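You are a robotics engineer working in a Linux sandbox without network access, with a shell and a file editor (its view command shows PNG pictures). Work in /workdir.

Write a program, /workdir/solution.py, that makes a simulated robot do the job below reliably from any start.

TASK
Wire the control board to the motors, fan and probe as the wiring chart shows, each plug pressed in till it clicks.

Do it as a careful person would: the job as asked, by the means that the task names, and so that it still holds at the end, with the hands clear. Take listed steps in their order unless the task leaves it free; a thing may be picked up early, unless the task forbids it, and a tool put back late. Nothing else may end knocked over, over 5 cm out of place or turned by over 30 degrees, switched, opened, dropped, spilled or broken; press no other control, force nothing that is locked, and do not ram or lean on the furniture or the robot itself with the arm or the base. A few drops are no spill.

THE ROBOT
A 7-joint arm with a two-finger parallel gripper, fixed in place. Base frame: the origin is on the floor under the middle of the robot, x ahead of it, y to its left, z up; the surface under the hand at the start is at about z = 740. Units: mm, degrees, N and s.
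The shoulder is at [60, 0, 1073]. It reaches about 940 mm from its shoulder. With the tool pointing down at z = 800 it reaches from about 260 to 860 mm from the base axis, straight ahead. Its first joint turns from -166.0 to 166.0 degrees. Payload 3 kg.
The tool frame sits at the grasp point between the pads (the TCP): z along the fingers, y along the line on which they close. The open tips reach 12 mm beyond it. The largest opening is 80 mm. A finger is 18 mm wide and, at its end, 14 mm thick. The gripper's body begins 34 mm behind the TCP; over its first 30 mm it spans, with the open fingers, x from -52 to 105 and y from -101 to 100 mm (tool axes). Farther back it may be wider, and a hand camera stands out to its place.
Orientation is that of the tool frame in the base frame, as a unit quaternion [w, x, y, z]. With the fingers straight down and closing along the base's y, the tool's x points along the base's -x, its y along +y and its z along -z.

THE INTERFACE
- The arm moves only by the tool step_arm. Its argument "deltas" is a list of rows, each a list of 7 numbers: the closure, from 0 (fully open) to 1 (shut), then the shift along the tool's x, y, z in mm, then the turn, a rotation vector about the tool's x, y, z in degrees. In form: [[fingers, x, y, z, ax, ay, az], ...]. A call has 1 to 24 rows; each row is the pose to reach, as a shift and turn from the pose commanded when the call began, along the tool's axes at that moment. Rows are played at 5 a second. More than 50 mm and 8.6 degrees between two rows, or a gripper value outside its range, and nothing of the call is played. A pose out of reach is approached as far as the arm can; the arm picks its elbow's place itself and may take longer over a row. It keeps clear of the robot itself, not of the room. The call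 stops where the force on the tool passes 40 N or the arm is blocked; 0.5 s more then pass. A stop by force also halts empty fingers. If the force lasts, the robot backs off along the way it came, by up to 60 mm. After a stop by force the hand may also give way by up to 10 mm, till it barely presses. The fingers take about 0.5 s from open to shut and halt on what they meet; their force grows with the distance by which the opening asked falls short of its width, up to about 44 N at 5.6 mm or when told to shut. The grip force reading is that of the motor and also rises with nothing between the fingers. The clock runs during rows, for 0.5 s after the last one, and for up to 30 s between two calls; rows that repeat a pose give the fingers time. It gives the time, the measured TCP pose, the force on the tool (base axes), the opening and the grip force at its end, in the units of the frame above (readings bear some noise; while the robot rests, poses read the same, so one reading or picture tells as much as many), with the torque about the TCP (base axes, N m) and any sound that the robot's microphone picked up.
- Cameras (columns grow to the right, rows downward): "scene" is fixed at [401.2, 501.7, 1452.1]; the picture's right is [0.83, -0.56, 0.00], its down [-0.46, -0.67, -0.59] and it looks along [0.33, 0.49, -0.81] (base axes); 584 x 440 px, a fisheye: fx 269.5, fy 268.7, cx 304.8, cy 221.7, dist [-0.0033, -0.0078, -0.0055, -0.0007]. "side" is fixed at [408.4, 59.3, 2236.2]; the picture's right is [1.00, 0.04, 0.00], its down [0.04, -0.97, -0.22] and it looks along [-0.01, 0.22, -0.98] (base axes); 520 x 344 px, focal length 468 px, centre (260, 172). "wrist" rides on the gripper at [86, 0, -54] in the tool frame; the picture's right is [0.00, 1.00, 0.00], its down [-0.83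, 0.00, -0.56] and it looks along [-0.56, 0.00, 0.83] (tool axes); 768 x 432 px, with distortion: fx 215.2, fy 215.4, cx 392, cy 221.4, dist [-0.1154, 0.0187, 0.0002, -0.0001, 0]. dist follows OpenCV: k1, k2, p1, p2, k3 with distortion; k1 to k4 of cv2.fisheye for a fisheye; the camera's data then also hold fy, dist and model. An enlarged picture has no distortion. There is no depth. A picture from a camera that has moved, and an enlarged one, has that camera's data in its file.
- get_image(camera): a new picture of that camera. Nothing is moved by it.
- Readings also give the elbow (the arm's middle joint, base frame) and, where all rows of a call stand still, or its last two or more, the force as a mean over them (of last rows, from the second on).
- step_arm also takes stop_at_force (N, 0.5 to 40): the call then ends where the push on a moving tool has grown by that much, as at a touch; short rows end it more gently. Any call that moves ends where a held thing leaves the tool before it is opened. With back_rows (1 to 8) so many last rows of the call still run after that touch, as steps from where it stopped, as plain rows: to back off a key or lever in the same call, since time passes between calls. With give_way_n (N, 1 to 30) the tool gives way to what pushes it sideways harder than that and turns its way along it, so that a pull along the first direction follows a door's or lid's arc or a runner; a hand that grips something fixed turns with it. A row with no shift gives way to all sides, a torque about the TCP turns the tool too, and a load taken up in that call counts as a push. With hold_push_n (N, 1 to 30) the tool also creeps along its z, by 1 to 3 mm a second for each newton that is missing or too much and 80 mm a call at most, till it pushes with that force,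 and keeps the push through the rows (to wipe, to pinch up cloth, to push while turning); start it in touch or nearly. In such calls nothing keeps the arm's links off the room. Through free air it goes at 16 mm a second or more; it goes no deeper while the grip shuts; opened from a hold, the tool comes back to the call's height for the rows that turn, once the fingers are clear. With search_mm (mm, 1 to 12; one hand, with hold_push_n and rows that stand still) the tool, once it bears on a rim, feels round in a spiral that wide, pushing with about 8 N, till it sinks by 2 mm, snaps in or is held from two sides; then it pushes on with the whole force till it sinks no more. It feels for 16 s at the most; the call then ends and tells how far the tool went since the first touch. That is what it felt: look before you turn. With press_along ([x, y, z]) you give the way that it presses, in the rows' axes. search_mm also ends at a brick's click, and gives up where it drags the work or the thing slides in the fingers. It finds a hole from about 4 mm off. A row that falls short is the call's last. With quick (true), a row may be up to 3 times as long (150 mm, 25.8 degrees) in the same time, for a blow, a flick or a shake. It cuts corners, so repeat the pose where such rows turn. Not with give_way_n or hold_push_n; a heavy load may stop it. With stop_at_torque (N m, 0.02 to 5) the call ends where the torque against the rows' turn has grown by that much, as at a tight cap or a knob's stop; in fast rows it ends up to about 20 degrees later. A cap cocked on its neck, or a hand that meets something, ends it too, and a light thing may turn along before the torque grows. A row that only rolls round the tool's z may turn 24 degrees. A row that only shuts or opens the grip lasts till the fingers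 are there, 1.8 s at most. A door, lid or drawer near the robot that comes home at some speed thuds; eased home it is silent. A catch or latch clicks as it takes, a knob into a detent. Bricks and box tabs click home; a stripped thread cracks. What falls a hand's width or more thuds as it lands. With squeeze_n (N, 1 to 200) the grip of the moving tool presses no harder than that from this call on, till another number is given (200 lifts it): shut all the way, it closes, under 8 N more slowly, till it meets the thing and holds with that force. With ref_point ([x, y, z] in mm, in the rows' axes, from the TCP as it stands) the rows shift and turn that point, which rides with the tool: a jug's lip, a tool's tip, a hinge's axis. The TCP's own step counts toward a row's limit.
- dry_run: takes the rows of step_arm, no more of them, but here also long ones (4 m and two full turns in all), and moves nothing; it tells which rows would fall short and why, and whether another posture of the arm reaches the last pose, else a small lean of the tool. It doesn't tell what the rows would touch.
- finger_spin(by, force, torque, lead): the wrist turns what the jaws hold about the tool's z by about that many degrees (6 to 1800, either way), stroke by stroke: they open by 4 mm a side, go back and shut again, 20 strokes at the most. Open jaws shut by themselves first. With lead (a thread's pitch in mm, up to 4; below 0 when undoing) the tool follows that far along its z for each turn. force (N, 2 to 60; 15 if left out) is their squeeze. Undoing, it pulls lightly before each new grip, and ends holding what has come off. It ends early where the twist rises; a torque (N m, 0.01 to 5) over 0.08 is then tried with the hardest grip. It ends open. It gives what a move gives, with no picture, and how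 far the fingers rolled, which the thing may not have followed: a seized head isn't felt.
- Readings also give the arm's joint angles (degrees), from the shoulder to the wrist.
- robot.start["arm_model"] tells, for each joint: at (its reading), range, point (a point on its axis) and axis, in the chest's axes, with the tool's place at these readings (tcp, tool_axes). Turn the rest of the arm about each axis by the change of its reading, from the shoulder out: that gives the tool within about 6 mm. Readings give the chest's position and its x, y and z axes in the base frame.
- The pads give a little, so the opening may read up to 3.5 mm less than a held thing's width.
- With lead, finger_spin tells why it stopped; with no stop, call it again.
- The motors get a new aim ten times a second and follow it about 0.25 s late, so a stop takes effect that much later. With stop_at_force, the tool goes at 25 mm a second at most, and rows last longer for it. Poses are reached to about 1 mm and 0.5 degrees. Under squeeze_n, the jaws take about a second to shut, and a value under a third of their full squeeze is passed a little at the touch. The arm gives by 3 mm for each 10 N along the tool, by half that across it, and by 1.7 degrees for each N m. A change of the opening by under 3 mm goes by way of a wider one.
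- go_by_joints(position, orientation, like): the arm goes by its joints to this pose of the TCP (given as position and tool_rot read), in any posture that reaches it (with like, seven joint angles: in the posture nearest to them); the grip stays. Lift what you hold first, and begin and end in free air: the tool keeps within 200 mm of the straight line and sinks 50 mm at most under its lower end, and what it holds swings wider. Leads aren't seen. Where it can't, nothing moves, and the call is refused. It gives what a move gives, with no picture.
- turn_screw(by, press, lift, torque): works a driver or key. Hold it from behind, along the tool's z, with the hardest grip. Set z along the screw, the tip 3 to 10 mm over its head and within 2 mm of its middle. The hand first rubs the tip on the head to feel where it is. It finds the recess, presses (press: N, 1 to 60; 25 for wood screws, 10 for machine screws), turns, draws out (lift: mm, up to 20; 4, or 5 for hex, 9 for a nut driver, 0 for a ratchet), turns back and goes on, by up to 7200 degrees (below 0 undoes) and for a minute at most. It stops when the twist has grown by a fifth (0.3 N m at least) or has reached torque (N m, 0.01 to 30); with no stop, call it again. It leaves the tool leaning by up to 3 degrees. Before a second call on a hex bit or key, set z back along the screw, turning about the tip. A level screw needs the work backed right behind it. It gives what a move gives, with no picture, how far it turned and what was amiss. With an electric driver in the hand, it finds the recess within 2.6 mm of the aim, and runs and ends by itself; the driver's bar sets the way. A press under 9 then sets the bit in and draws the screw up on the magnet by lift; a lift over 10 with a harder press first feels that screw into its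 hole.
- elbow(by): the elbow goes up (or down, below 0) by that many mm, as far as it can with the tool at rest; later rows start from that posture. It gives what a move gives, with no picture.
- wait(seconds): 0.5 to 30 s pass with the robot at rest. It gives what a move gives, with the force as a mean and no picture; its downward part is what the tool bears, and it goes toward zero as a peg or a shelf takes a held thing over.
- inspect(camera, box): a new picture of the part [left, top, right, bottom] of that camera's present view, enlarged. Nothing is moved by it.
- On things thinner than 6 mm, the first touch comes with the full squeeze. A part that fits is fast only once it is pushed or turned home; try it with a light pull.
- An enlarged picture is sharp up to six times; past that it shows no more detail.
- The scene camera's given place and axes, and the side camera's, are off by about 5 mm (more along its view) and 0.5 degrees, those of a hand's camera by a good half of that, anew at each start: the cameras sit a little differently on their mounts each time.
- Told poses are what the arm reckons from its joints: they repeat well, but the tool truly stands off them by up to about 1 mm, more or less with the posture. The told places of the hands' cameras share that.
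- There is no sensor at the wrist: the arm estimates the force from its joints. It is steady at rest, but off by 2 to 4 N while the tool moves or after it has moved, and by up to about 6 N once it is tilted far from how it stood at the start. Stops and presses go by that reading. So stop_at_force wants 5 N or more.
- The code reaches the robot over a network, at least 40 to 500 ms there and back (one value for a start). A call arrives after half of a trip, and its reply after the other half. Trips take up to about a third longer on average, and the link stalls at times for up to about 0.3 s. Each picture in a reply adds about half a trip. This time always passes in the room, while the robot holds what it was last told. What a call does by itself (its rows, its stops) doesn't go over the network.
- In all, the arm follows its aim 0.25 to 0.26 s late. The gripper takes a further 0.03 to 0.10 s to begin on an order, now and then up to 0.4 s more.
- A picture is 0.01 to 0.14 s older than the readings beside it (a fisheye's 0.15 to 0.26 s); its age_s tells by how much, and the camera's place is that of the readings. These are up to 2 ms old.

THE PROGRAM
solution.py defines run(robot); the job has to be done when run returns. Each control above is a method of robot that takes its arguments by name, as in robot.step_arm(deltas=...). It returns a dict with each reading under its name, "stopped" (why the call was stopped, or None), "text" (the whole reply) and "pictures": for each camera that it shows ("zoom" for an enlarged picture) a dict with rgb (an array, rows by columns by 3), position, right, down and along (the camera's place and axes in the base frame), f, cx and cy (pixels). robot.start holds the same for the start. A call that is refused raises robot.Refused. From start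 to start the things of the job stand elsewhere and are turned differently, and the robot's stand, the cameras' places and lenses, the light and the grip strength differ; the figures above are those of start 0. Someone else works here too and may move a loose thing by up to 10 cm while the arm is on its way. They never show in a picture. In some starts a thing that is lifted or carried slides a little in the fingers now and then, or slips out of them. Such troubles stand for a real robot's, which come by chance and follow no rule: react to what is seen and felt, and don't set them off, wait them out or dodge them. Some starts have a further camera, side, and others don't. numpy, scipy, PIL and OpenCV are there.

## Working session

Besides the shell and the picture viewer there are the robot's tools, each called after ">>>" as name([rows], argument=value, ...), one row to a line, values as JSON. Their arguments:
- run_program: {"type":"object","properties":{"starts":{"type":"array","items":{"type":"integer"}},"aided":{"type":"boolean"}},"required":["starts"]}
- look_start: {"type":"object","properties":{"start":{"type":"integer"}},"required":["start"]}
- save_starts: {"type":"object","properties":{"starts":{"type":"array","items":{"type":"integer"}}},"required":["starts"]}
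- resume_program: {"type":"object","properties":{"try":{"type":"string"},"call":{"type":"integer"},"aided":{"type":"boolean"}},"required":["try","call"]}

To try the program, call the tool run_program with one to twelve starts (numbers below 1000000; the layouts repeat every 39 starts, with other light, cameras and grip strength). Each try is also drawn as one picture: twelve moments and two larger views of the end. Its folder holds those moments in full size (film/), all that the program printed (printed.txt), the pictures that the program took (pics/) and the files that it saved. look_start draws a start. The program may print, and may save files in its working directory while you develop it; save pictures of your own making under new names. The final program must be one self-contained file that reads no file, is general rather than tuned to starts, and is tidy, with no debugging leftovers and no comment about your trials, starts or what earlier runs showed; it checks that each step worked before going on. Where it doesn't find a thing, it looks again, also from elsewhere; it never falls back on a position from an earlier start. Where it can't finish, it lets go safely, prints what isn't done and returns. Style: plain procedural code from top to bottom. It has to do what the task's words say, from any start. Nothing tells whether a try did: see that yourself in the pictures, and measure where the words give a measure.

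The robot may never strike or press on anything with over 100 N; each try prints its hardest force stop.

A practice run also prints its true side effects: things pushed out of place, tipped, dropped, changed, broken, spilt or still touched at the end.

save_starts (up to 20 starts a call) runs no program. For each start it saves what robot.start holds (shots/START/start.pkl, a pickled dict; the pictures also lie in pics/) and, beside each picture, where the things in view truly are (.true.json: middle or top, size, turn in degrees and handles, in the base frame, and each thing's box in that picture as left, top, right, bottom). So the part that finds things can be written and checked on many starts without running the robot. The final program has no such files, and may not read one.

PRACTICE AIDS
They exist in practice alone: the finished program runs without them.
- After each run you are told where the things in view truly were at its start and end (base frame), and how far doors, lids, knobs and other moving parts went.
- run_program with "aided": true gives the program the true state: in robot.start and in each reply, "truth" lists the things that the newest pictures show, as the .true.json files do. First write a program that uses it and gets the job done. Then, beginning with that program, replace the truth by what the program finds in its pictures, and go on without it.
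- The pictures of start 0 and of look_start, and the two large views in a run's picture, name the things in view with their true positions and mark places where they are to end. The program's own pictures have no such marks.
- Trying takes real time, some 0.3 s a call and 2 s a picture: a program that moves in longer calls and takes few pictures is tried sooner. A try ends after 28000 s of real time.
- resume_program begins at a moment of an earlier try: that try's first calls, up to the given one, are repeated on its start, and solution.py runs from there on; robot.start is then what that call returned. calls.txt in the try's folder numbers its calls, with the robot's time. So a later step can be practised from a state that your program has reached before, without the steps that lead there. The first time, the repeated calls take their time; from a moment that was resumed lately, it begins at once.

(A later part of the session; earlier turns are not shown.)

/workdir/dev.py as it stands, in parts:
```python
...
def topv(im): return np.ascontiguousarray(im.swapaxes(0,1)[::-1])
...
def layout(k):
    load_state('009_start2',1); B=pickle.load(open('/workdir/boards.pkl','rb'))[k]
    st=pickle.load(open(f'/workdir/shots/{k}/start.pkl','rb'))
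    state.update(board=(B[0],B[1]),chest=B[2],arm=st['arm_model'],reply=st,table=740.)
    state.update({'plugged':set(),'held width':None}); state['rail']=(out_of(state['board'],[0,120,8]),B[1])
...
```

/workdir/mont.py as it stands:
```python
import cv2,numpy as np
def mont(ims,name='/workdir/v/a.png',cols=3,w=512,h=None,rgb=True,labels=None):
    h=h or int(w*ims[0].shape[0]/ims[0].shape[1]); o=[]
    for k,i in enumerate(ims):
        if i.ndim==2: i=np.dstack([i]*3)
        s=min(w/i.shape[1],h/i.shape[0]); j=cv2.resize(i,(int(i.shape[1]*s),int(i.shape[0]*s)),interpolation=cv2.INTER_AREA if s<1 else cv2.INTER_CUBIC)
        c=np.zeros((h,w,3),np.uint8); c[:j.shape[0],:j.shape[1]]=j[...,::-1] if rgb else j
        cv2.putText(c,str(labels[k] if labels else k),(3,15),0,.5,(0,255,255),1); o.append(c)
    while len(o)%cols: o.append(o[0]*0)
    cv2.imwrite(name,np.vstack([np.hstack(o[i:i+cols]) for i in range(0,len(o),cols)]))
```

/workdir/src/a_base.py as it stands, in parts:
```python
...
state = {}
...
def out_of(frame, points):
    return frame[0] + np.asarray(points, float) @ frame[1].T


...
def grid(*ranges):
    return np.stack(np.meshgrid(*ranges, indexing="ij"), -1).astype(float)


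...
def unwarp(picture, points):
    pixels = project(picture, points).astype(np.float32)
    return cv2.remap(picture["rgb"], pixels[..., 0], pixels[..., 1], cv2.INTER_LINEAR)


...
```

```bash
cd /workdir && cat src/b_survey.py src/c_leads.py
```

```text
# ---------------------------------------------------------------- the board and the rail

def mouths_of(part):
    """(frame, plug width) of each socket: x along the mouth, z out of it."""
    if part == "board":
        return [((np.array([x, y, 0.0]), np.eye(3)), PLUG_WIDTH[name]) for name, (x, y) in BOARD_SOCKETS.items()]
    return [((np.array([x, 0.0, 0.0]), turned([90, 0, 0])), width) for x, width in RAIL_SOCKETS]


def board_guesses(picture):
    """Green patches of about the board's size, as (misfit, frame)."""
    cells = grid(np.arange(-300, 950, 2.5), np.arange(-950, 950, 2.5), [TABLE_Z + 18])[:, :, 0]
    red, green, blue = unwarp(picture, cells).astype(np.float32).transpose(2, 0, 1) + 1
    mask = (green > 1.35 * red) & (green > 1.1 * blue) & (blue > 0.9 * red) & (green > 25)
    mask = cv2.morphologyEx(mask.astype(np.uint8), cv2.MORPH_CLOSE, np.ones((5, 5)))
    guesses = []
    for outline in cv2.findContours(mask, cv2.RETR_EXTERNAL, cv2.CHAIN_APPROX_SIMPLE)[0]:
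        corners = cells[outline[:, 0, 1], outline[:, 0, 0], :2].astype(np.float32)
        (x, y), (long, short), angle = cv2.minAreaRect(corners)
        if long < short:
            long, short, angle = short, long, angle + 90
        if toward(angle + 90)[:2] @ [x, y] < 0:
            angle += 180
        misfit = abs(long - 150) + abs(short - 95)
        if misfit < 70:
            middle = np.array([x, y, TABLE_Z + BOARD_MOUTH_Z])
            guesses.append((misfit, (middle + toward(angle + 90) * 27, turned(UP * angle))))
    return guesses


def match_sockets(pictures, part, guess, reach, swivel):
    """Search around the guess for the part's pattern of dark mouths in pale rims: (score, frame)."""
    cells = grid(np.arange(-reach[0] - 185, reach[0] + 186), np.arange(-reach[1] - 70, reach[1] + 71), [0])[:, :, 0]
    facing = mouths_of(part)[0][0][1]
    scores = {width: 0 for width in (11, 13, 15)}
    for picture in pictures:
        red, camera = blurred(picture["rgb"][..., 0], 1.0), camera_of(picture)

        def shade(x, y):
            return sample(red, project(picture, out_of(guess, cells + facing @ [x, y, 0]), camera))

        long_sides = np.min([shade(x, y) for x in (-3, 3) for y in (-6, 6)], 0)
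        for width in scores:
            rim = np.min([long_sides, shade(-width / 2 - 0.4, 0), shade(width / 2 + 0.4, 0)], 0)
            hole = np.max([shade(x * (width / 2 - 3), y) for x in (-1, 1) for y in (-1.5, 1.5)], 0)
            scores[width] += np.clip((rim - hole) / (rim + hole + 20), 0, 0.4) / len(pictures)
    best = 0.0, guess
    shifts = grid(np.arange(-reach[0], reach[0] + 1), np.arange(-reach[1], reach[1] + 1), [0]).reshape(-1, 3)
    for angle in np.arange(-swivel, swivel + 0.1, 0.4):
        axes = turned(UP * angle)
        total = sum(sample(scores[width], (shifts + axes @ mouth[0] - cells[0, 0])[:, 1::-1])
                    for mouth, width in mouths_of(part)) / 6
        if total.max() > best[0]:
            best = float(total.max()), chained(guess, (shifts[total.argmax()], axes))
    return best


def mouth_edges(picture, part, frame, reach):
    """Where the mouths' edges show: model points, their pixels, and weights across the edge (mm per pixel)."""
    light = blurred(picture["rgb"][..., 0], 0.8) ** 2
    camera = camera_of(picture)
    steps = np.linspace(-reach, reach, 41)
    found = [np.zeros((0, 7))]
    for mouth, width in mouths_of(part):
        half = np.array([width / 2 - 1.12, 3.88, 0])
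        outward = np.repeat([[1, 0, 0], [-1, 0, 0], [0, 1, 0], [0, -1, 0]], 6, 0)
        along = outward[:, [1, 0, 2]]
        points = out_of(mouth, (outward + along * np.tile(np.linspace(-0.75, 0.75, 6), 4)[:, None]) * half)
        lines = points[:, None] + (outward @ mouth[1].T)[:, None] * steps[:, None]
        pixels = project(picture, out_of(frame, lines), camera)
        if not in_view(picture, pixels).all():
            continue
        profile = sample(light, pixels)
        peak = np.gradient(ndimage.gaussian_filter1d(profile, 2, axis=1), axis=1).argmax(1)
        clear = (profile[:, -1] > 1.6 * profile[:, 0] + 100) & (peak > 1) & (peak < 39)
        tangent = project(picture, out_of(frame, points + along @ mouth[1].T * 0.1), camera) - pixels[:, 20]
        across = unit(tangent[:, ::-1] * [1, -1]) * length(out_of(frame, mouth[0]) - camera[0]) / picture["f"]
        if clear.sum() >= 14:
            found.append(np.c_[points, pixels[np.arange(24), peak], across][clear])
    return np.vstack(found)


def edge_misfit(picture, camera, frame, edges):
    return ((project(picture, out_of(frame, edges[:, :3]), camera) - edges[:, 3:5]) * edges[:, 5:]).sum(1)


def adjust(views):
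    """Fit the seen parts' frames and the camera's seat on the hand to all (part, picture) views."""
    parts = sorted({part for part, _ in views})
    for reach in (3.0, 2.0, 1.0, 0.5):
        edges = [mouth_edges(picture, part, picture.pop("rough", state[part]), reach) for part, picture in views]

        def frames(x):
            return {part: chained(state[part], (move[:3], turned(UP * move[3])))
                    for part, move in zip(parts, x[6:].reshape(-1, 4))}

        def misfit(x):
            moved = frames(x)
            return np.concatenate([edge_misfit(picture, camera_of(picture, x), moved[part], seen)
                                   for (part, picture), seen in zip(views, edges)]
                                  + [x[:3] * 0.02, x[3:6] * 0.3, x[6:] * 0.005])

        fit = least_squares(misfit, np.r_[state["mount_error"], np.zeros(4 * len(parts))], loss="soft_l1", f_scale=0.15)
        state.update(frames(fit.x), mount_error=fit.x[:6])
    DBG("adjust", [len(e) for e in edges], np.round(np.median(np.abs(fit.fun)), 3), np.round(fit.x[:6], 2))
    return all(sum(len(seen) >= 40 for (name, _), seen in zip(views, edges) if name == part) >= 2 for part in parts)


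def board_outline(frame):
    return out_of(frame, grid([-78, 78], [-58, 18], [0]))


def ahead():
    """The bearing from the board to the rail."""
    return bearing(state["board"][1][:, 1])


def find_board(robot):
    pictures = list(robot.start["pictures"].values())
    azimuth = bearing(tool_pose()[0])
    for sweep in (0, -40, 40, -80, 80, 0):
        guesses = sorted((guess for picture in pictures for guess in board_guesses(picture)), key=lambda g: g[0])
        for _, guess in guesses[:3]:
            go_look(robot, out_of(guess, [0, -20, 0]), bearing(guess[1][:, 1]), -8, 230)
            picture = photo(robot, out_of(guess, grid([-110, 110], [-85, 45], [0])))
            score, frame = match_sockets([picture], "board", guess, (40, 40), 16)
            DBG("board", round(score, 2), np.round(frame[0], 1), np.round(guess[0], 1))
            if score > 0.16:
                state["board"] = frame
                return [("board", picture)]
        go_look(robot, toward(azimuth + sweep) * 520 + UP * TABLE_Z, azimuth + sweep, -15, 380)
        pictures = [photo(robot), robot.get_image(camera="scene")["pictures"]["scene"]]
    raise Trouble("the control board was not found")


def add_view(robot, views, part, outline):
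    picture = photo(robot, outline)
    score, frame = match_sockets([picture], part, state[part], (12, 12), 1.2)
    DBG("view", part, round(score, 2), np.round(frame[0] - state[part][0], 1))
    if score > 0.04:
        views.append((part, dict(picture, rough=frame)))


def survey(robot):
    """Find the board and the rail, and calibrate the hand camera on their sockets."""
    views = find_board(robot)
    for looks in (((-70, -40), (0, 15), (90, -40), (160, -15)), ((-30, 12), (30, -25), (95, 10))):
        for swivel, pitch in looks:
            go_look(robot, out_of(state["board"], [0, -20, 0]), ahead() + swivel, pitch, 190)
            add_view(robot, views, "board", board_outline(state["board"]))
        if adjust(views):
            break
    else:
        raise Trouble("the board's sockets were not made out")
    guess = shifted(state["board"], toward(ahead()) * 125 + UP * (RAIL_MOUTH_Z - BOARD_MOUTH_Z))
    for pitch, distance in ((20, 220), (12, 190), (27, 250)):
        pictures = []
        for side in (100, -100):
            go_look(robot, out_of(guess, [side, 0, 0]), ahead(), pitch, distance)
            pictures.append(photo(robot, out_of(guess, grid([side - 160, side + 160], [-40, 40], [0]))))
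        score, state["rail"] = match_sockets(pictures, "rail", guess, (120, 60), 12)
        DBG("rail", round(score, 2))
        if score > 0.06 and adjust(views + [("rail", picture) for picture in pictures]):
            break
    else:
        raise Trouble("the rail's sockets were not made out")
    state["table"] = (state["board"][0][2] - BOARD_MOUTH_Z + state["rail"][0][2] - RAIL_MOUTH_Z) / 2
    DBG("frames", np.round(state["board"][0], 2), round(ahead(), 2), np.round(into(state["board"], state["rail"][0]), 2), round(bearing(state["rail"][1][:, 1]) - ahead(), 2))
    return pictures


def begin(robot):
    start = robot.start
    state.clear()
    state.update(reply=start, arm=start["arm_model"], chest=np.array(start["chest position"], float),
                 mount_error=np.zeros(6), closure=0.0, heard="", white=np.ones(3), hues=np.array([46, 134, 220, 272, 3, 20]))
    state.update({"held width": None, "plugged": set(), "misses": dict.fromkeys(NAMES, 0)})
    state["lens"] = start["pictures"].get("wrist") or robot.get_image(camera="wrist")["pictures"]["wrist"]
    state["mount"] = chained(inverse(tool_pose()), camera_of(state["lens"]))


# ---------------------------------------------------------------- seeing the leads
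# A plug's frame sits amid its body: x toward the nose, y across its width, z out of its broad face.

def disc(size):
    return cv2.getStructuringElement(cv2.MORPH_ELLIPSE, (size, size))


def depth_in(mask):
    return cv2.distanceTransform(mask.astype(np.uint8), cv2.DIST_L2, cv2.DIST_MASK_PRECISE)


def tints(rgb, blur=5):
    """For each pixel, the number of the lead whose colour it has, or -1. Outlines lie where the colour has halved."""
    hue, saturation, value = cv2.cvtColor(blurred(rgb / state["white"], 0.8), cv2.COLOR_RGB2HSV).transpose(2, 0, 1)
    off, colourful = np.abs(wrapped(hue[..., None] - state["hues"])), saturation * value
    glossy = (colourful > 22) & (np.abs(hue - 40) > 30)
    mask = ((saturation > 0.23) | glossy) & (colourful > 6) & (off.min(-1) < 22)
    mask &= (depth_in(mask) > blur // 2) & (colourful > 20) | (colourful > 0.5 * cv2.dilate(colourful, disc(blur)))
    return np.where(mask, off.argmin(-1), -1)


def at_height(lens, points, z):
    """Where the rays from the lens through the points reach that height."""
    return lens + (points - lens) * ((z - lens[2]) / (points[..., 2] - lens[2]))[..., None]


def overview(robot, variant):
    """A map of the leads around the board: coloured points 1 mm apart, their lead and how far within it they lie."""
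    board = state["board"]
    level = state["table"] + 5 - board[0][2]
    x, pitch = ((0, -24), (140, 4), (-140, 4))[variant]
    go_look(robot, out_of(board, [x, 20, level]), ahead(), pitch, 420)
    pictures = [photo(robot, out_of(board, grid([-20 * side, 540 * side], [-190, 190], [level]))) for side in (-1, 1)]
    cells = out_of(board, grid(np.arange(-600, 601), np.arange(-210, 230), [level])[:, :, 0])
    second = in_view(pictures[1], project(pictures[1], cells), 3)
    colours = np.where(second[..., None], unwarp(pictures[1], cells), unwarp(pictures[0], cells))
    bare = np.median(colours[200:-200:4, 80:310:4], (0, 1))
    state["white"] = bare / bare.mean()
    lens, tint = camera_of(pictures[0])[0], tints(colours)
    x, y, _ = into(board, at_height(lens, cells, state["table"] + 18)).transpose(2, 0, 1)
    on_board = (np.abs(x) < 82) & (y > -84) & (y < 26)
    tint[on_board & (tint == np.median(tint[on_board]))] = -1
    depth = sum(depth_in(tint == number) for number in range(len(NAMES)))
    tint[cv2.dilate((depth > 12).astype(np.uint8), disc(29)) > 0] = -1
    thick = cv2.dilate((depth > 4).astype(np.uint8), disc(11)) > 0
    tops = cells + UP * np.where(thick, 5, -1)[..., None]
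    DBGMAP(colours, pictures)
    maps = {"points": cells, "tops": tops, "tint": tint, "depth": depth, "thick": thick}
    return {"lens": lens, **{key: values[tint >= 0] for key, values in maps.items()}}


def rough_plugs(table, name):
    """Frames of the thick ends of a lead in the map, off the board and the rail."""
    mine = table["tint"] == NAMES.index(name)
    points, depth = table["points"][mine], table["depth"][mine]
    x, y, _ = into(state["board"], points).T
    left = np.where((np.abs(x) < 92) & (y > -94) & (y < 36) | (np.abs(x) < 225) & (y > 108), 0, depth)
    plugs = []
    while len(plugs) < 4 and left.max(initial=0) > 4:
        middle = points[(length(points - points[left.argmax()]) < 16) & (depth > 3.2)].mean(0)
        distance = length(points - middle)
        cable = points[(distance > 17) & (distance < 38)]
        if len(cable) > 15 and length(middle - cable.mean(0)) > 12:
            plugs.append((middle, turned(UP * bearing(middle - cable.mean(0)))))
        left[distance < 25] = 0
    return plugs


def lead_points(tables, name):
    """Points along a lead in space, from maps seen from different places, and which of them lie on a plug."""
    top, *others = tables
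    heights = np.arange(2, 130, 1.5)
    mine = (top["tint"] == NAMES.index(name)) & (top["depth"] > 1.3)
    spots = at_height(top["lens"], top["points"][mine][:, None], state["table"] + heights)
    miss = np.tile(heights * 0.003, (len(spots), 1))
    for table in others:
        seen = cKDTree(table["points"][(table["tint"] == NAMES.index(name)) & (table["depth"] > 1.3)])
        miss += np.minimum(seen.query(at_height(table["lens"], spots, state["table"] + 5))[0], 4)
    miss = ndimage.gaussian_filter1d(miss, 1.5, axis=1)
    found = miss.min(1) < 3
    return spots[np.arange(len(spots)), miss.argmin(1)][found], top["thick"][mine][found]


def plug_sight(picture, name, near):
    """The plug nearest to a point in a picture: a map of the distance from its outline (mm) and the ray to it."""
    camera = camera_of(picture)
    scale = length(near - camera[0]) / picture["f"]
    mask = (tints(picture["rgb"], 7) == NAMES.index(name)).astype(np.uint8)
    cores = depth_in(cv2.morphologyEx(mask, cv2.MORPH_CLOSE, disc(5))) * scale > 3.4
    count, labels, _, middles = cv2.connectedComponentsWithStats(cores.astype(np.uint8))
    if count < 2:
        raise Trouble("no plug shows where it was expected")
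    nearest = 1 + length(middles[1:] - project(picture, near)).argmin()
    colourful = np.ptp(blurred(picture["rgb"] / state["white"], 0.8), axis=2)
    mask &= colourful > 0.22 * np.median(colourful[labels == nearest])
    mask = cv2.medianBlur(cv2.morphologyEx(mask, cv2.MORPH_CLOSE, disc(5)), 5) > 0
    ray = unit(camera[1] @ np.r_[(middles[nearest] - [picture["cx"], picture["cy"]]) / picture["f"], 1])
    outline = blurred(np.where(mask, 0.5 - depth_in(mask), depth_in(~mask) - 0.5), 1.5) * scale
    return {"picture": picture, "camera": camera, "ray": ray, "outline": outline}


def plug_edges(width):
    """Points on the body's edges and around the nose's root, the two faces that meet at each, and their rounding."""
    x, y, z = np.eye(3)
    body, root = np.array([10, width / 2, 5]) - ROUNDING, np.array([10, width / 2 - 1.5, 3.5])
    edges = []
    for a, share in grid([-1, 1], np.linspace(-0.85, 0.85, 6)).reshape(-1, 2):
        edges += [((along * share + first * a + second * b) * body, (first * a, second * b), ROUNDING)
                  for along, first, second in ((x, y, z), (y, z, x), (z, x, y)) for b in (-1, 1)]
        edges += [((x + along * share + side * a) * root, (side * a, -x), 0.15) for along, side in ((y, z), (z, y))]
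    return [np.array(column) for column in zip(*edges)]


def hidden_by(low, high, points, rays):
    """Which rays, from the points toward the lens, pass through the box."""
    ends = (np.array([low, high])[:, None, None] - points) / (rays + 1e-9)
    return ends.max(0).min(-1) > np.maximum(ends.min(0).max(-1), 0)


def fit_plug(sights, width, frames, stiffness=1e-3):
    """Fit each frame to the plug's outlines, held back by a stiffness per shift and turn: the best (misfit, frame)."""
    points, faces, rounding = plug_edges(width)
    places, axes = np.array([frame[0] for frame in frames]), np.array([frame[1] for frame in frames])
    moved = np.zeros((len(frames), 6))

    def gaps(points):
        world = places[:, None] + points @ axes.transpose(0, 2, 1)
        pixels = [project(sight["picture"], world, sight["camera"]) for sight in sights]
        return np.hstack([np.where(in_view(sight["picture"], seen), sample(sight["outline"], seen) + rounding, 1.0)
                          for sight, seen in zip(sights, pixels)])

    def on_outline(sight):
        rays = np.einsum("nij,ni->nj", axes, sight["camera"][0] - places)[:, None] - points
        first, second = np.einsum("pfj,npj->fnp", faces, rays) > 0
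        hidden = hidden_by([10, 1.5 - width / 2, -3.5], [17, width / 2 - 1.5, 3.5], points, rays)
        hidden |= hidden_by([-16, -3, -3], [-10, 3, 3], points, rays)
        return np.where(rounding == ROUNDING, (first != second) & ~hidden, first & ~second)

    for tolerance in np.geomspace(3, 0.3, 16):
        gap, used = gaps(points), np.hstack([on_outline(sight) for sight in sights])
        nudged = [points + way * 0.1 for way in np.eye(3)] + [points @ turned(way * 0.1).T for way in np.eye(3)]
        slope = np.stack([(gaps(other) - gap) / 0.1 for other in nudged], 1)
        weighted = slope * (used / (1 + (gap / tolerance) ** 2) ** 2)[:, None]
        system = weighted @ slope.transpose(0, 2, 1) + np.diag(stiffness + np.repeat([0.02, 0.002], 3))
        step = -np.linalg.solve(system, weighted @ gap[..., None] + (moved * stiffness)[..., None])[..., 0]
        step /= np.maximum(1, np.abs(step / np.repeat([3, 12], 3)).max(1, keepdims=True))
        moved += step
        places, axes = places + np.einsum("nij,nj->ni", axes, step[:, :3]), axes @ turned(step[:, 3:])
    misfit = (np.minimum(np.abs(gaps(points)), 1) * used).sum(1) / used.sum(1)
    ends = grid([13.5, -13], [-1.5, 0, 1.5], [0]).reshape(-1, 3) @ axes.transpose(0, 2, 1) + places[:, None]
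    paleness = sum(sample(sight["picture"]["rgb"].min(2), project(sight["picture"], ends)) for sight in sights)
    misfit += paleness[:, :3].sum(1) < paleness[:, 3:].sum(1)
    best = misfit.argmin()
    return float(misfit[best]), (places[best], axes[best])


def plug_pose(sights, width):
    """The plug's frame from one or more sights: (misfit, frame). It lies flat unless the outlines say otherwise."""
    lens, ray = sights[-1]["camera"][0], sights[-1]["ray"]
    middle = lens + ray * (state["table"] + 5 - lens[2]) / ray[2]
    if len(sights) > 1:
        across = [np.eye(3) - np.outer(sight["ray"], sight["ray"]) for sight in sights]
        middle = np.linalg.solve(sum(across), sum(a @ sight["camera"][0] for a, sight in zip(across, sights)))
    level = np.array([0, 0, 0 if len(sights) > 1 else 1e4, 1e4, 1e4, 0])
    misfit, frame = fit_plug(sights, width, [(middle, turned(UP * yaw)) for yaw in range(0, 360, 20)], level)
    if len(sights) > 1:
        turns = grid(range(0, 360, 36), [-35, 0, 35], [-45, 0, 45, 90]).reshape(-1, 3)
        guesses = [(middle, axes) for axes in Rotation.from_euler("ZYX", turns, degrees=True).as_matrix()]
        free = fit_plug(sights, width, [frame] + guesses * (misfit > 0.15), 1e-4)
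        DBG("fit", misfit, free[0], free[1][0], np.degrees(np.arcsin(free[1][1][2, :2])))
        if free[0] < 0.8 * misfit - 0.03:
            misfit, frame = free
    if abs(frame[0][2] - state["table"] - 5) < 2.7 and abs(frame[1][2, 0]) < 0.12:
        frame = np.r_[frame[0][:2], state["table"] + 5], turned(UP * bearing(frame[1][:, 0]))
    return misfit, (frame[0], frame[1] * ([1, 1, 1] if frame[1][2, 2] > 0 else [1, -1, -1]))
```

```bash
cd /workdir && cat src/dbg.py dev.py res.py lg.sh sv.py mk.sh; tail -12 runs/012_start44/calls.txt; ls runs/012_start44 | tail -30
```

```text
import pickle
CALLS=[0]; PICS=[]
def DBG(*a):
    with np.printoptions(precision=1,suppress=True,linewidth=200), open('dbg.txt','a') as f:
        print(f"[{CALLS[0]} {state['reply'].get('clock')}]",*[round(float(x),2) if isinstance(x,(float,np.floating)) else x for x in a],file=f)
def DBGREPLY(r):
    x={k:v for k,v in r.items() if k not in ('stopped','text','clock','position','tool_rot','wrist_force','mean force','moment','gripper_width','gripper_force','joint angles','elbow',"joints allow a turn about the tool's z of",'chest position','chest axes','pictures','truth')}
    DBG('   .',into(state['board'],r['position'])+[0,0,28] if 'board' in state else '','F',np.array(r['wrist_force']),'w',r['gripper_width'],np.round(r['joint angles']).astype(int),*(['STOP',r['stopped']] if r['stopped'] else []),*(['EXTRA',x] if x else []))
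def DBGPIC(robot,tag):
    for cam in ('scene','wrist'):
        cv2.imwrite(f's{CALLS[0]:03d}_{tag}.jpg',robot.get_image(camera=cam)['pictures'][cam]['rgb'][...,::-1])
def DBGMAP(im,pictures):
    cv2.imwrite(f'm{CALLS[0]:03d}.jpg',np.ascontiguousarray(im.swapaxes(0,1)[::-1,:,::-1]))
    pickle.dump([dict(p,rgb=cv2.imencode('.png',p['rgb'])[1]) for p in pictures],open(f'o{CALLS[0]:03d}.pkl','wb'))
def DBGKEEP(tag,p,*more):
    pickle.dump((tag,dict(p,rgb=cv2.imencode('.png',p['rgb'])[1]),more),open(f'k{CALLS[0]:03d}_{tag}.pkl','wb'))
def DBGSTATE():
    DBG('STATE'); pickle.dump({k:v for k,v in state.items()},open(f'state{CALLS[0]:03d}.pkl','wb'))
class DBGRobot:
    def __init__(s,r): s.r=r; s.start=r.start; s.Refused=r.Refused
    def __getattr__(s,n):
        def f(**k):
            CALLS[0]+=1
            return getattr(s.r,n)(**k)
        return f


import glob,pickle,json,time,sys
from mont import *
for f in sorted(glob.glob('/workdir/src/[a-z]_*.py')): exec(compile(open(f).read(),f,'exec'))
np.set_printoptions(precision=2,suppress=True,linewidth=190)
LOG=[]
def DBG(*a): LOG.append(a)
def draw_plug(p,fr,w,im=None,col=(255,0,255)):
    im=p['rgb'].copy() if im is None else im
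    for b in ((-10,10,-w/2,w/2,-5,5),(10,17,-w/2+1.5,w/2-1.5,-3.5,3.5)):
        px=(project(p,out_of(fr,grid(b[:2],b[2:4],b[4:]).reshape(8,3)))*16).astype(int)
        for i in range(8):
            for j in (1,2,4):
                if not i&j: cv2.line(im,tuple(px[i]),tuple(px[i|j]),col,1,cv2.LINE_AA,4)
    return im
def truths(s):
    T=[]
    for f in glob.glob(f'/workdir/shots/{s%39}/pics/*.true.json'):
        t=json.load(open(f)); T+=t['things'] if isinstance(t,dict) else t
    return T
def kept(run,pat='k*'):
    o=[]
    for f in sorted(glob.glob(f'/workdir/runs/{run}/{pat}.pkl')):
        tag,p,more=pickle.load(open(f,'rb')); p['rgb']=cv2.imdecode(p['rgb'],1); p['file']=f.split('/')[-1][:-4]; o.append((p,*more))
    return o
def load_state(run,k=0):
    state.update(pickle.load(open(sorted(glob.glob(f'/workdir/runs/{run}/state*.pkl'))[k],'rb')))
def zooms(run):
    "call number -> picture, from the run's own pics"
    calls=[int(l.split()[0]) for l in open(f'/workdir/runs/{run}/calls.txt') if l.split()[-1] in ('inspect',)]
    fs=sorted(glob.glob(f'/workdir/runs/{run}/pics/*_zoom.png'),key=lambda f:int(f.split('/')[-1].split('_')[0]))
    return dict(zip(calls[-len(fs):],fs))
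def loadpic(f): return dict(json.load(open(f[:-3]+'json')),rgb=cv2.imread(f)[...,::-1].copy(),on_hand=True)
PAL=np.array([[255,255,0],[0,255,0],[0,90,255],[200,0,255],[255,0,0],[255,140,0],[0,0,0]],np.uint8)
def topv(im): return np.ascontiguousarray(im.swapaxes(0,1)[::-1])
RP={"FAN": -180, "Y": -108, "X": -36, "FEED": 36, "Z": 108, "PROBE": 180}
def layout(k):
    load_state('009_start2',1); B=pickle.load(open('/workdir/boards.pkl','rb'))[k]
    st=pickle.load(open(f'/workdir/shots/{k}/start.pkl','rb'))
    state.update(board=(B[0],B[1]),chest=B[2],arm=st['arm_model'],reply=st,table=740.)
    state.update({'plugged':set(),'held width':None}); state['rail']=(out_of(state['board'],[0,120,8]),B[1])
def put(pose,q=None):
    if q is None: q=postures(pose)[0][0]
    state['reply']=dict(state['reply'],position=pose[0],tool_rot=np.roll(Rotation.from_matrix(pose[1]).as_quat(),1)); state['reply']['joint angles']=q
def stray_of(steps):
    a,qa=tool_pose(),joint_angles(); o=[]
    for b,qb in steps:
        S=np.linspace(0,1,11); tcp=arm_poses(qa+S[:,None]*(qb-qa))[0]; d=tcp-(a[0]+S[:,None]*(b[0]-a[0])); o.append((length(d).max(),d[:,2].min(),np.abs(qb-qa).max())); a,qa=b,qb
    return np.array(o)
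# usage: res.py run call [limit]  -> solution.py that resumes from the state saved at that call
import sys,pickle,base64,zlib,subprocess
run,call=sys.argv[1],int(sys.argv[2]); st=pickle.load(open(f'runs/{run}/state{call:03d}.pkl','rb'))
for k in ('scene','reply'): st.pop(k,None)
st['lens']=dict(st['lens'],rgb=st['lens']['rgb']*0)
extra=open(sys.argv[3]).read() if len(sys.argv)>3 else 'def test(robot): wire(robot)\n'
open('/tmp/x.py','w').write(f'''
import base64,zlib
{extra}
def run(robot):
    robot=DBGRobot(robot); CALLS[0]={call}
    state.update(misses=dict.fromkeys(NAMES,0)); state.update(pickle.loads(zlib.decompress(base64.b64decode({base64.b64encode(zlib.compress(pickle.dumps(st)))!r}))))
    state['reply']=robot.wait(seconds=0.5)
    test(robot); print(len(state["plugged"]), "plugged")
''')
subprocess.run('sh mk.sh /tmp/x.py',shell=True)
# lg.sh run from to
awk -v a=$2 -v b=$3 '{n=substr($1,2)+0; if(n>=a&&n<=b)print}' runs/$1/dbg.txt | grep -v " park " | sed 's/array//g; s/  */ /g; s/\[ /[/g; s/ \]/]/g' | cut -c1-${4:-130}
import sys,glob
from mont import *
fs=[f for a in sys.argv[3:] for f in sorted(glob.glob(a))]
mont([cv2.imread(f) for f in fs],cols=int(sys.argv[1]),w=int(sys.argv[2]),rgb=False,labels=[f.split('/')[-1][:-4] for f in fs])
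cd /workdir; cat src/a_base.py src/dbg.py src/[b-z]_*.py $1 > solution.py; python -c "import solution"
428 651.1 s inspect
429 652.2 s step_arm
430 656.3 s step_arm
431 657.4 s step_arm
432 659.6 s step_arm
433 661.7 s go_by_joints
434 665.0 s go_by_joints
435 667.0 s go_by_joints
436 668.5 s step_arm
437 670.0 s go_by_joints
438 670.1 s inspect
439 670.4 s inspect
o303.pkl
o332.pkl
o362.pkl
o395.pkl
o429.pkl
o455.pkl
pics
printed.txt
s220_trouble.jpg
s221_trouble.jpg
s237_trouble.jpg
s238_trouble.jpg
s384_trouble.jpg
s385_trouble.jpg
solution.py
state018.pkl
state050.pkl
state081.pkl
state114.pkl
state184.pkl
state213.pkl
state222.pkl
state243.pkl
state274.pkl
state300.pkl
state329.pkl
state358.pkl
state392.pkl
state424.pkl
state452.pkl
```

>>> resume_program(try="012_start44", call=436)

```text
start 44: the program ran to its end; ended at 921 s after 163 calls; force stops 0; side effects: none; picture: runs/013_start44/film.png
truly, at the start (base frame, mm): yellow lead middle [349.0, -298.0, 742.0]; yellow plug middle [335.0, -160.0, 745.0], turned 6.0 degrees; yellow plug middle [363.0, -435.0, 745.0], turned -174.0 degrees; green lead middle [373.0, 237.0, 743.0]; green plug middle [412.0, 369.0, 745.0], turned -13.0 degrees; green plug middle [340.0, 103.0, 745.0], turned 169.0 degrees; blue lead middle [392.0, 238.0, 742.0]; blue plug middle [352.0, 371.0, 745.0], turned 13.0 degrees; blue plug middle [431.0, 106.0, 745.0], turned -170.0 degrees; purple lead middle [467.0, -329.0, 743.0]; purple plug middle [505.0, -196.0, 745.0], turned -15.0 degrees; purple plug middle [431.0, -463.0, 745.0], turned 166.0 degrees; red lead middle [450.0, -354.0, 742.0]; red plug middle [410.0, -223.0, 745.0], turned 9.0 degrees; red plug middle [491.0, -486.0, 745.0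], turned -167.0 degrees; orange lead middle [545.0, 147.0, 742.0]
truly, at the end (base frame, mm): yellow lead middle [525.0, -42.0, 791.0]; yellow plug middle [491.0, -25.0, 775.0], turned 91.0 degrees; yellow plug middle [605.0, -34.0, 776.0], turned -90.0 degrees; green lead middle [534.0, -22.0, 800.0]; green plug middle [605.0, 38.0, 776.0], turned 90.0 degrees; green plug middle [490.0, -56.0, 775.0], turned -89.0 degrees; blue lead middle [513.0, -131.0, 783.0]; blue plug middle [605.0, -178.0, 776.0], turned -90.0 degrees; blue plug middle [491.0, -85.0, 775.0], turned 90.0 degrees; purple lead middle [521.0, -101.0, 793.0]; purple plug middle [491.0, -116.0, 775.0], turned 90.0 degrees; purple plug middle [605.0, -106.0, 776.0], turned -90.0 degrees; red lead middle [511.0, 49.0, 798.0]; red plug middle [605.0, 110.0, 776.0], turned -90.0 degrees; red plug middle [451.0, -12.0, 774.0], turned 90.0 degrees; orange lead middle [507.0, -187.0, 792.0]
Trying again: the plug does not lie as the map showed
Trying again: the plug does not lie as the map showed
12 plugged
```

```bash
cd /workdir; ls runs/013_start44 | tr '\n' ' '; grep -v "   \. " runs/013_start44/dbg.txt | grep -v "\] check " | sed 's/array//g; s/  */ /g' | cut -c1-200
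```

```text
calls.txt dbg.txt film film.png k455_check.pkl k457_check.pkl k459_check.pkl k461_check.pkl k467_look.pkl k477_check.pkl k479_check.pkl k481_check.pkl k483_check.pkl k490_look.pkl k499_check.pkl k501_check.pkl k503_check.pkl k505_check.pkl k560_look.pkl k562_look.pkl k566_hold.pkl k574_hold.pkl k586_look.pkl k588_look.pkl k592_hold.pkl k600_hold.pkl k609_check.pkl k611_check.pkl k613_check.pkl k615_check.pkl m464.jpg m486.jpg m508.jpg m511.jpg m514.jpg m517.jpg m533.jpg m536.jpg m539.jpg m542.jpg m558.jpg m584.jpg o464.pkl o486.pkl o508.pkl o511.pkl o514.pkl o517.pkl o533.pkl o536.pkl o539.pkl o542.pkl o558.pkl o584.pkl pics printed.txt s467_trouble.jpg s468_trouble.jpg s490_trouble.jpg s491_trouble.jpg solution.py state453.pkl state469.pkl state492.pkl state530.pkl state555.pkl state581.pkl state607.pkl [453 677.9] STATE
[453 677.9] plan 2.42 1 1
[455 680.2] plan 3.44 1 1
[457 684.5] plan 2.47 1 1
[459 687.3] plan 0.62 1 1
[461 689.4] CHECK loose {('X', 'board'), ('FAN', 'board')} standing set()
[461 689.4] plan 0.6 1 1
[464 691.5] PICK X board [(([-597.6, 56.9]), 176), (([-597.6, 208.2]), 3), (([-230. , -13.1]), 95)] [([34.8, 45. , 25. ])]
[464 691.5] plan 272.69 1 2
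[467 698.9] plug 0.63 [-610.1 182.2 -23.2] 88.32
[467 698.9] TROUBLE the plug does not lie as the map showed
[469 698.9] STATE
[469 698.9] plan 11.71 1 7
[477 712.9] plan 3.35 1 1
[479 715.6] plan 4.71 1 1
[481 718.3] plan 0.65 1 1
[483 720.8] CHECK loose set() standing set()
[483 720.8] plan 0.61 1 1
[486 722.8] PICK X board [(([-597.9, 61. ]), 176), (([-598. , 206.1]), 4), (([-230.2, -13.1]), 95)] [([34.8, 45. , 25. ])]
[486 722.8] plan 267.18 1 3
[490 731.4] plug 0.88 [-653.6 194.7 -23.2] 124.93
[490 731.4] TROUBLE the plug does not lie as the map showed
[492 731.4] STATE
[492 731.4] plan 11.58 1 6
[499 744.5] plan 3.33 1 1
[501 747.2] plan 4.83 1 1
[503 750.1] plan 0.64 1 1
[505 752.5] CHECK loose set() standing set()
[505 752.5] plan 0.61 1 1
[508 754.6] PICK X board [(([-597.5, 56.8]), 177), (([-229.7, -13.1]), 95)] []
[508 754.6] plan 1.42 1 1
[511 757.7] plan 1.72 1 1
[514 761.4] plan 1.08 1 1
[517 764.7] SHIFT X [-158.5 -1.9 11.8] 105.17 13.0
[517 764.7] plan 2.37 1 1
[523 776.5] plan 2.56 2 2
[528 785.7] plan 0.79 1 1
[530 789.0] STATE
[530 789.0] plan 0.71 1 1
[533 791.3] PICK X board [(([-597.7, 60.4]), 175), (([-212.2, -31.5]), 89)] []
[533 791.3] plan 1.41 1 1
[536 794.4] plan 1.71 1 1
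[539 798.0] plan 1.07 1 1
[542 801.4] SHIFT X [-168.5 -30.1 16. ] 96.28 13.0
[542 801.4] plan 2.77 1 1
[548 814.0] plan 3.05 2 2
[553 823.8] plan 0.88 1 1
[555 827.1] STATE
[555 827.1] plan 0.71 1 1
[558 829.4] PICK X board [(([-597.5, 56.8]), 176), (([-597.6, 211.7]), 3), (([-182.5, -75.5]), 103)] [([34.8, 45. , 25. ]), ([30.2, 45. , 25. ]), ([10.1, 48. , 25. ])]
[558 829.4] plan 19.9 1 1
[560 833.4] plug 0.44 [-183.6 -72.9 -23.2] 106.13
[560 833.4] plan 18.16 1 1
[562 835.6] fit 0.38 0.12 [417.2 112.6 749.2] [-23.6 -3.3]
[562 835.6] plug 0.12 [-182.4 -74.1 -19.4] 101.77
[566 840.8] hold 0.11 [-0.6 -0.3 0.2] [ 0. -1.1 -0.1]
[567 842.7] plan 16.1 5 5
[574 854.2] hold 0.11 [-0.5 -0.2 1.3] [ 0. 2.3 -0.5]
[576 859.7] PRESS X board [1.1 0.2 1. ] snap
[578 862.6] plan 26.78 1 2
[581 868.8] STATE
[581 868.8] plan 1.49 1 1
[584 870.6] PICK FAN board [(([-209.5, -154.3]), 177)] [([24.1, 48. , 21. ])]
[584 870.6] plan 25.92 1 1
[586 874.0] plug 0.08 [-209.8 -153.6 -23.2] 179.7
[586 874.0] plan 25.66 1 1
[588 876.0] fit 0.12 0.09 [337.7 140.6 744.4] [1.4 2.9]
[588 876.0] plug 0.12 [-210.4 -153.7 -23.2] 179.29
[592 880.4] hold 0.12 [-0.7 -0.3 1. ] [ 0. 1.2 -0. ]
[593 882.4] plan 23.37 5 5
[600 893.1] hold 0.16 [-0.9 -0.3 -0.1] [-0. 1.5 -0.1]
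[602 899.0] PRESS FAN board [1.5 0.3 0.3] snap
[604 902.1] plan 190.82 1 2
[607 909.8] STATE
[607 909.8] plan 2.16 1 1
[609 912.2] plan 3.24 1 1
[611 915.0] plan 6.58 1 1
[613 917.9] plan 0.68 1 1
[615 920.8] CHECK loose set() standing set()
```

View /workdir/runs/013_start44/film.png

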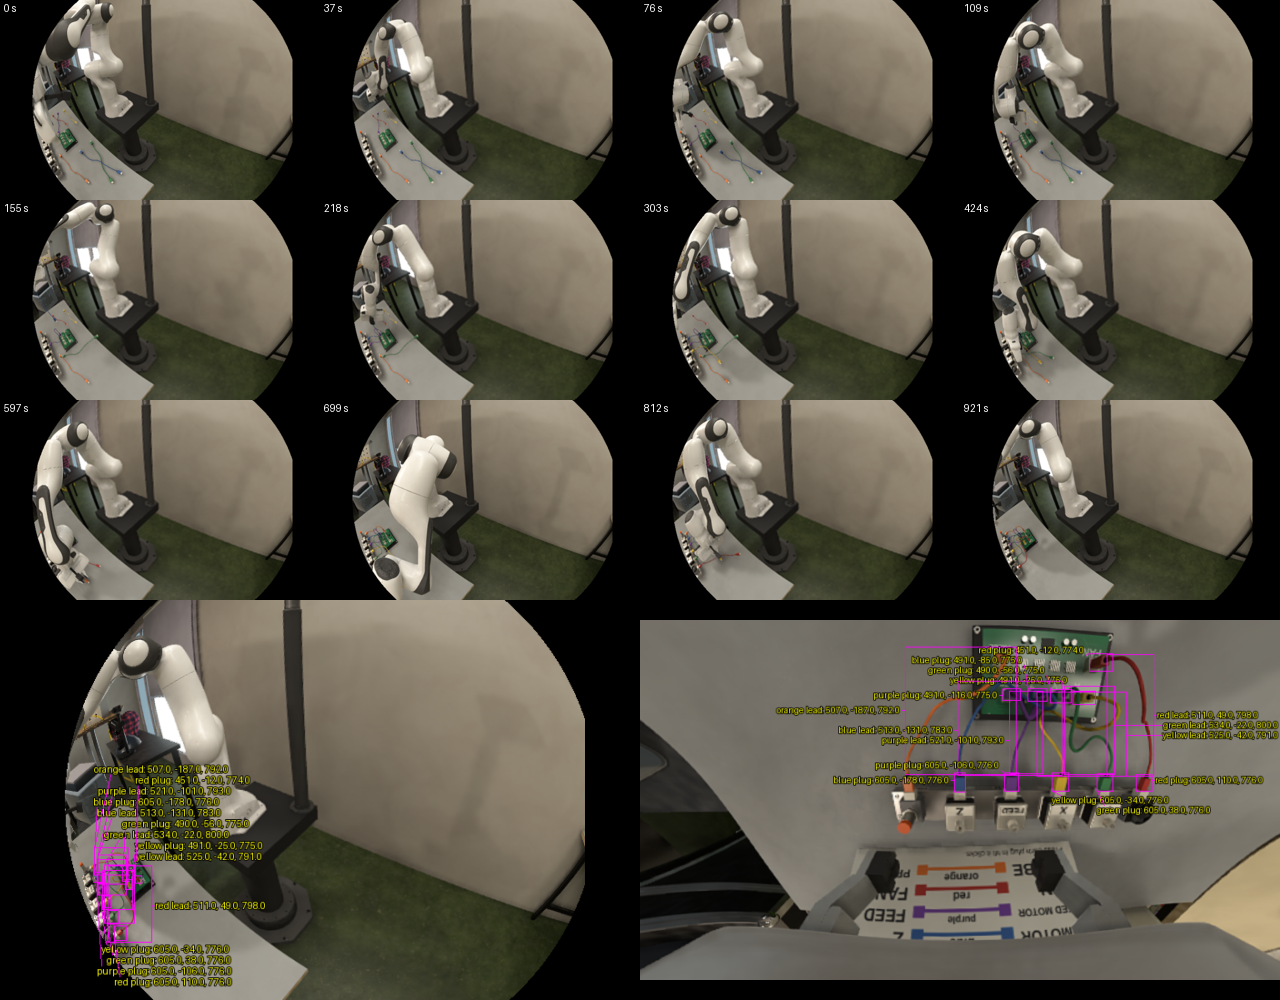

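```bash
cd /workdir && python sv.py 1 1200 runs/013_start44/m464.jpg runs/013_start44/m533.jpg runs/013_start44/m558.jpg; grep "\] check " runs/013_start44/dbg.txt | head -24 | awk '{printf "%s %s %s %s | ", $4,$5,$6,$7; if(NR%6==0)print ""}'; grep "\] check " runs/013_start44/dbg.txt | tail -24 | awk '{printf "%s %s %s %s | ", $4,$5,$6,$7; if(NR%6==0)print ""}'; sh lg.sh 013_start44 600 608
```

```text
X board 0.0 0.62 | Y board 1.0 1.0 | Z board 1.0 1.0 | FEED board 1.0 0.53 | FAN board 0.0 0.0 | PROBE board 1.0 1.0 | 
X board 0.04 0.0 | Y board 1.0 1.0 | Z board 1.0 1.0 | FEED board 1.0 0.78 | FAN board 0.0 0.0 | PROBE board 1.0 1.0 | 
X rail 1.0 1.0 | Y rail 1.0 1.0 | Z rail 1.0 1.0 | FEED rail 1.0 1.0 | FAN rail 1.0 1.0 | PROBE rail 1.0 1.0 | 
X rail 1.0 1.0 | Y rail 1.0 1.0 | Z rail 1.0 1.0 | FEED rail 1.0 1.0 | FAN rail 1.0 1.0 | PROBE rail 1.0 1.0 | 
X board 1.0 1.0 | Y board 1.0 1.0 | Z board 1.0 1.0 | FEED board 1.0 0.57 | FAN board 1.0 1.0 | PROBE board 1.0 1.0 | 
X board 1.0 1.0 | Y board 1.0 0.99 | Z board 1.0 1.0 | FEED board 1.0 0.64 | FAN board 1.0 1.0 | PROBE board 1.0 1.0 | 
X rail 1.0 1.0 | Y rail 1.0 1.0 | Z rail 1.0 1.0 | FEED rail 1.0 1.0 | FAN rail 1.0 1.0 | PROBE rail 1.0 1.0 | 
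X rail 1.0 1.0 | Y rail 1.0 1.0 | Z rail 1.0 1.0 | FEED rail 1.0 0.99 | FAN rail 1.0 1.0 | PROBE rail 1.0 1.0 | 
[600 893.1] hold 0.16 [-0.9 -0.3 -0.1] [-0. 1.5 -0.1]
[601 894.3] . [-58.8 -51.3 55.2] F [1.3 -1.2 1.] w 10.1 [-103 63 64 160 -159 43 92]
[602 899.0] . [-57.7 -51.1 43.3] F [-0.1 -3.8 3.5] w 10.1 [-102 65 61 160 -164 44 94] STOP stopped in row 6: it sank and bears aga
[602 899.0] PRESS FAN board [1.5 0.3 0.3] snap
[603 900.2] . [-57.8 -51.1 43.3] F [0.5 -2.3 1.4] w 14.0 [-102 65 61 160 -164 44 94]
[604 902.1] . [-58.2 -58.4 110.5] F [0.1 -2.4 -0.5] w 14.0 [-113 59 76 166 -151 40 90]
[604 902.1] plan 190.82 1 2
[605 903.5] . [-58.1 -58.5 110.6] F [0.7 -2.1 0.5] w 14.0 [-107 41 81 163 -156 32 111]
[606 908.4] . [-57.7 -51.1 219.7] F [1.6 -0.1 -0.2] w 14.0 [-64 -16 62 142 13 67 -13]
[607 909.8] . [-57.9 -51.2 220.] F [2.4 0.1 -0.1] w 80.1 [-63 -17 61 143 14 67 -14]
[607 909.8] STATE
[607 909.8] plan 2.16 1 1
[608 912.2] . [18.3 -50.9 150.1] F [1.7 -0.8 0.7] w 80.1 [-34 -8 26 162 44 17 -75]
```

View /workdir/v/a.png

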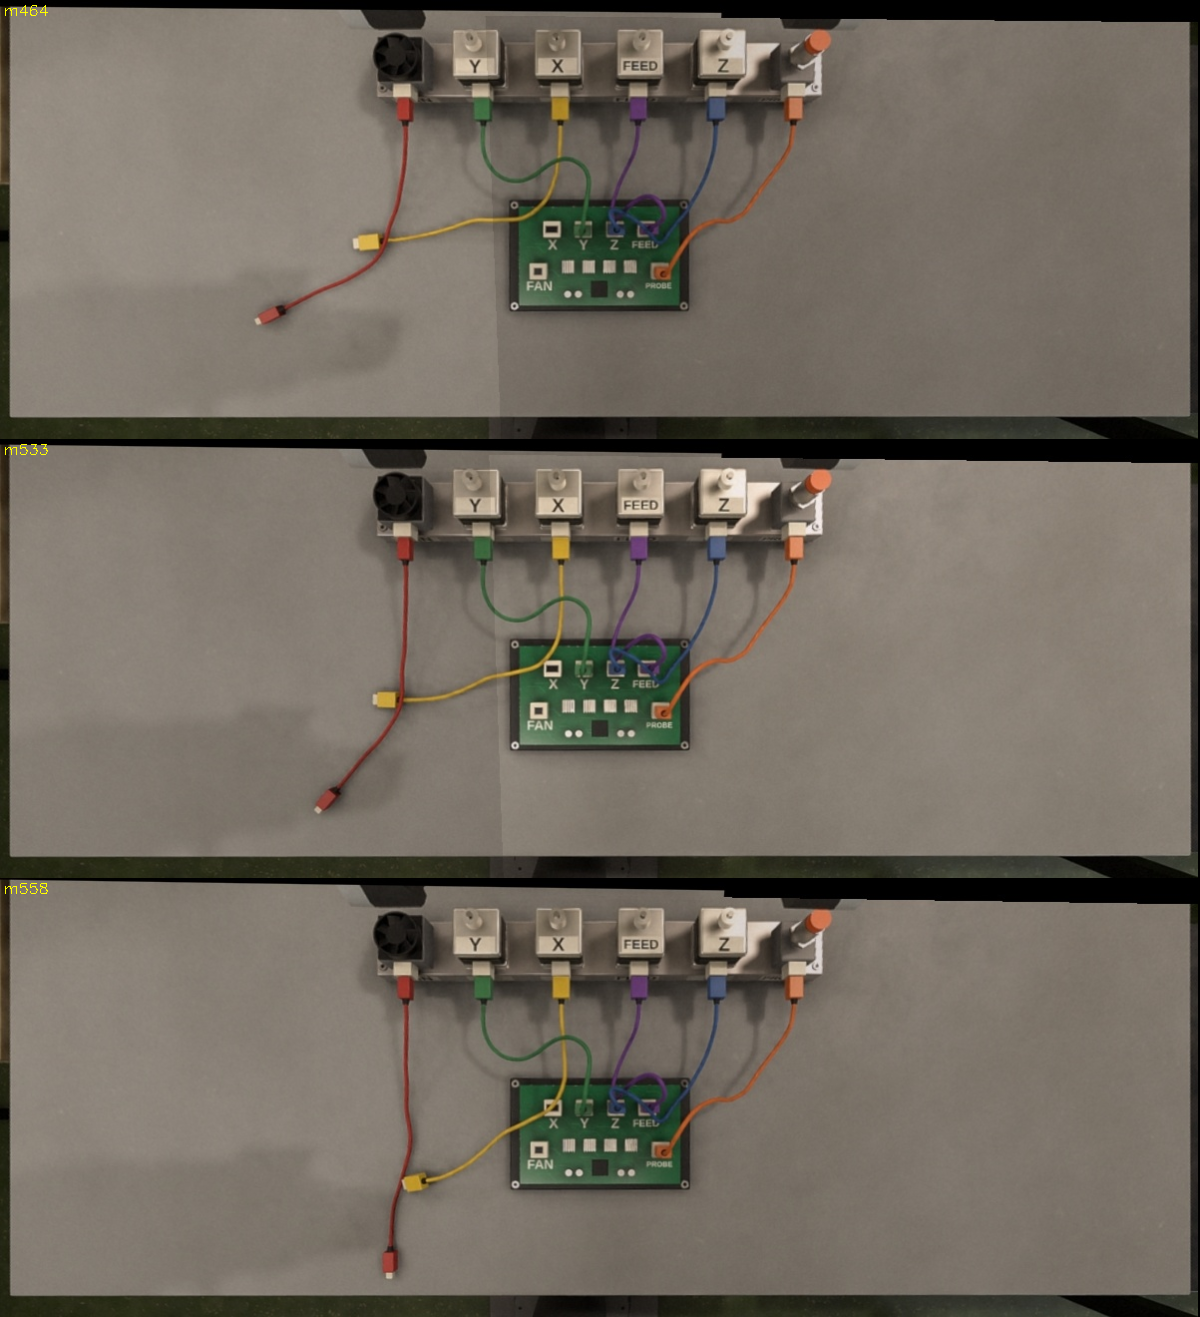

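```bash
cd /workdir && cat > t6.py <<'E'
exec(open('dev.py').read())
ims=[]
for k in range(39):
    layout(k); st=state['reply']
    cells=out_of(state['board'],grid(np.arange(-800,801,5),np.arange(-300,400,5),[-28])[:,:,0])
    p=st['pictures'].get('side') or st['pictures']['scene']
    im=topv(unwarp(p,cells))
    cv2.rectangle(im,(42,33),(278,117),(255,0,255),1)
    ims.append(im)
mont(ims,cols=5,w=320,rgb=True,labels=[str(k) for k in range(39)])
E
python t6.py
```

```text
(no output)
```

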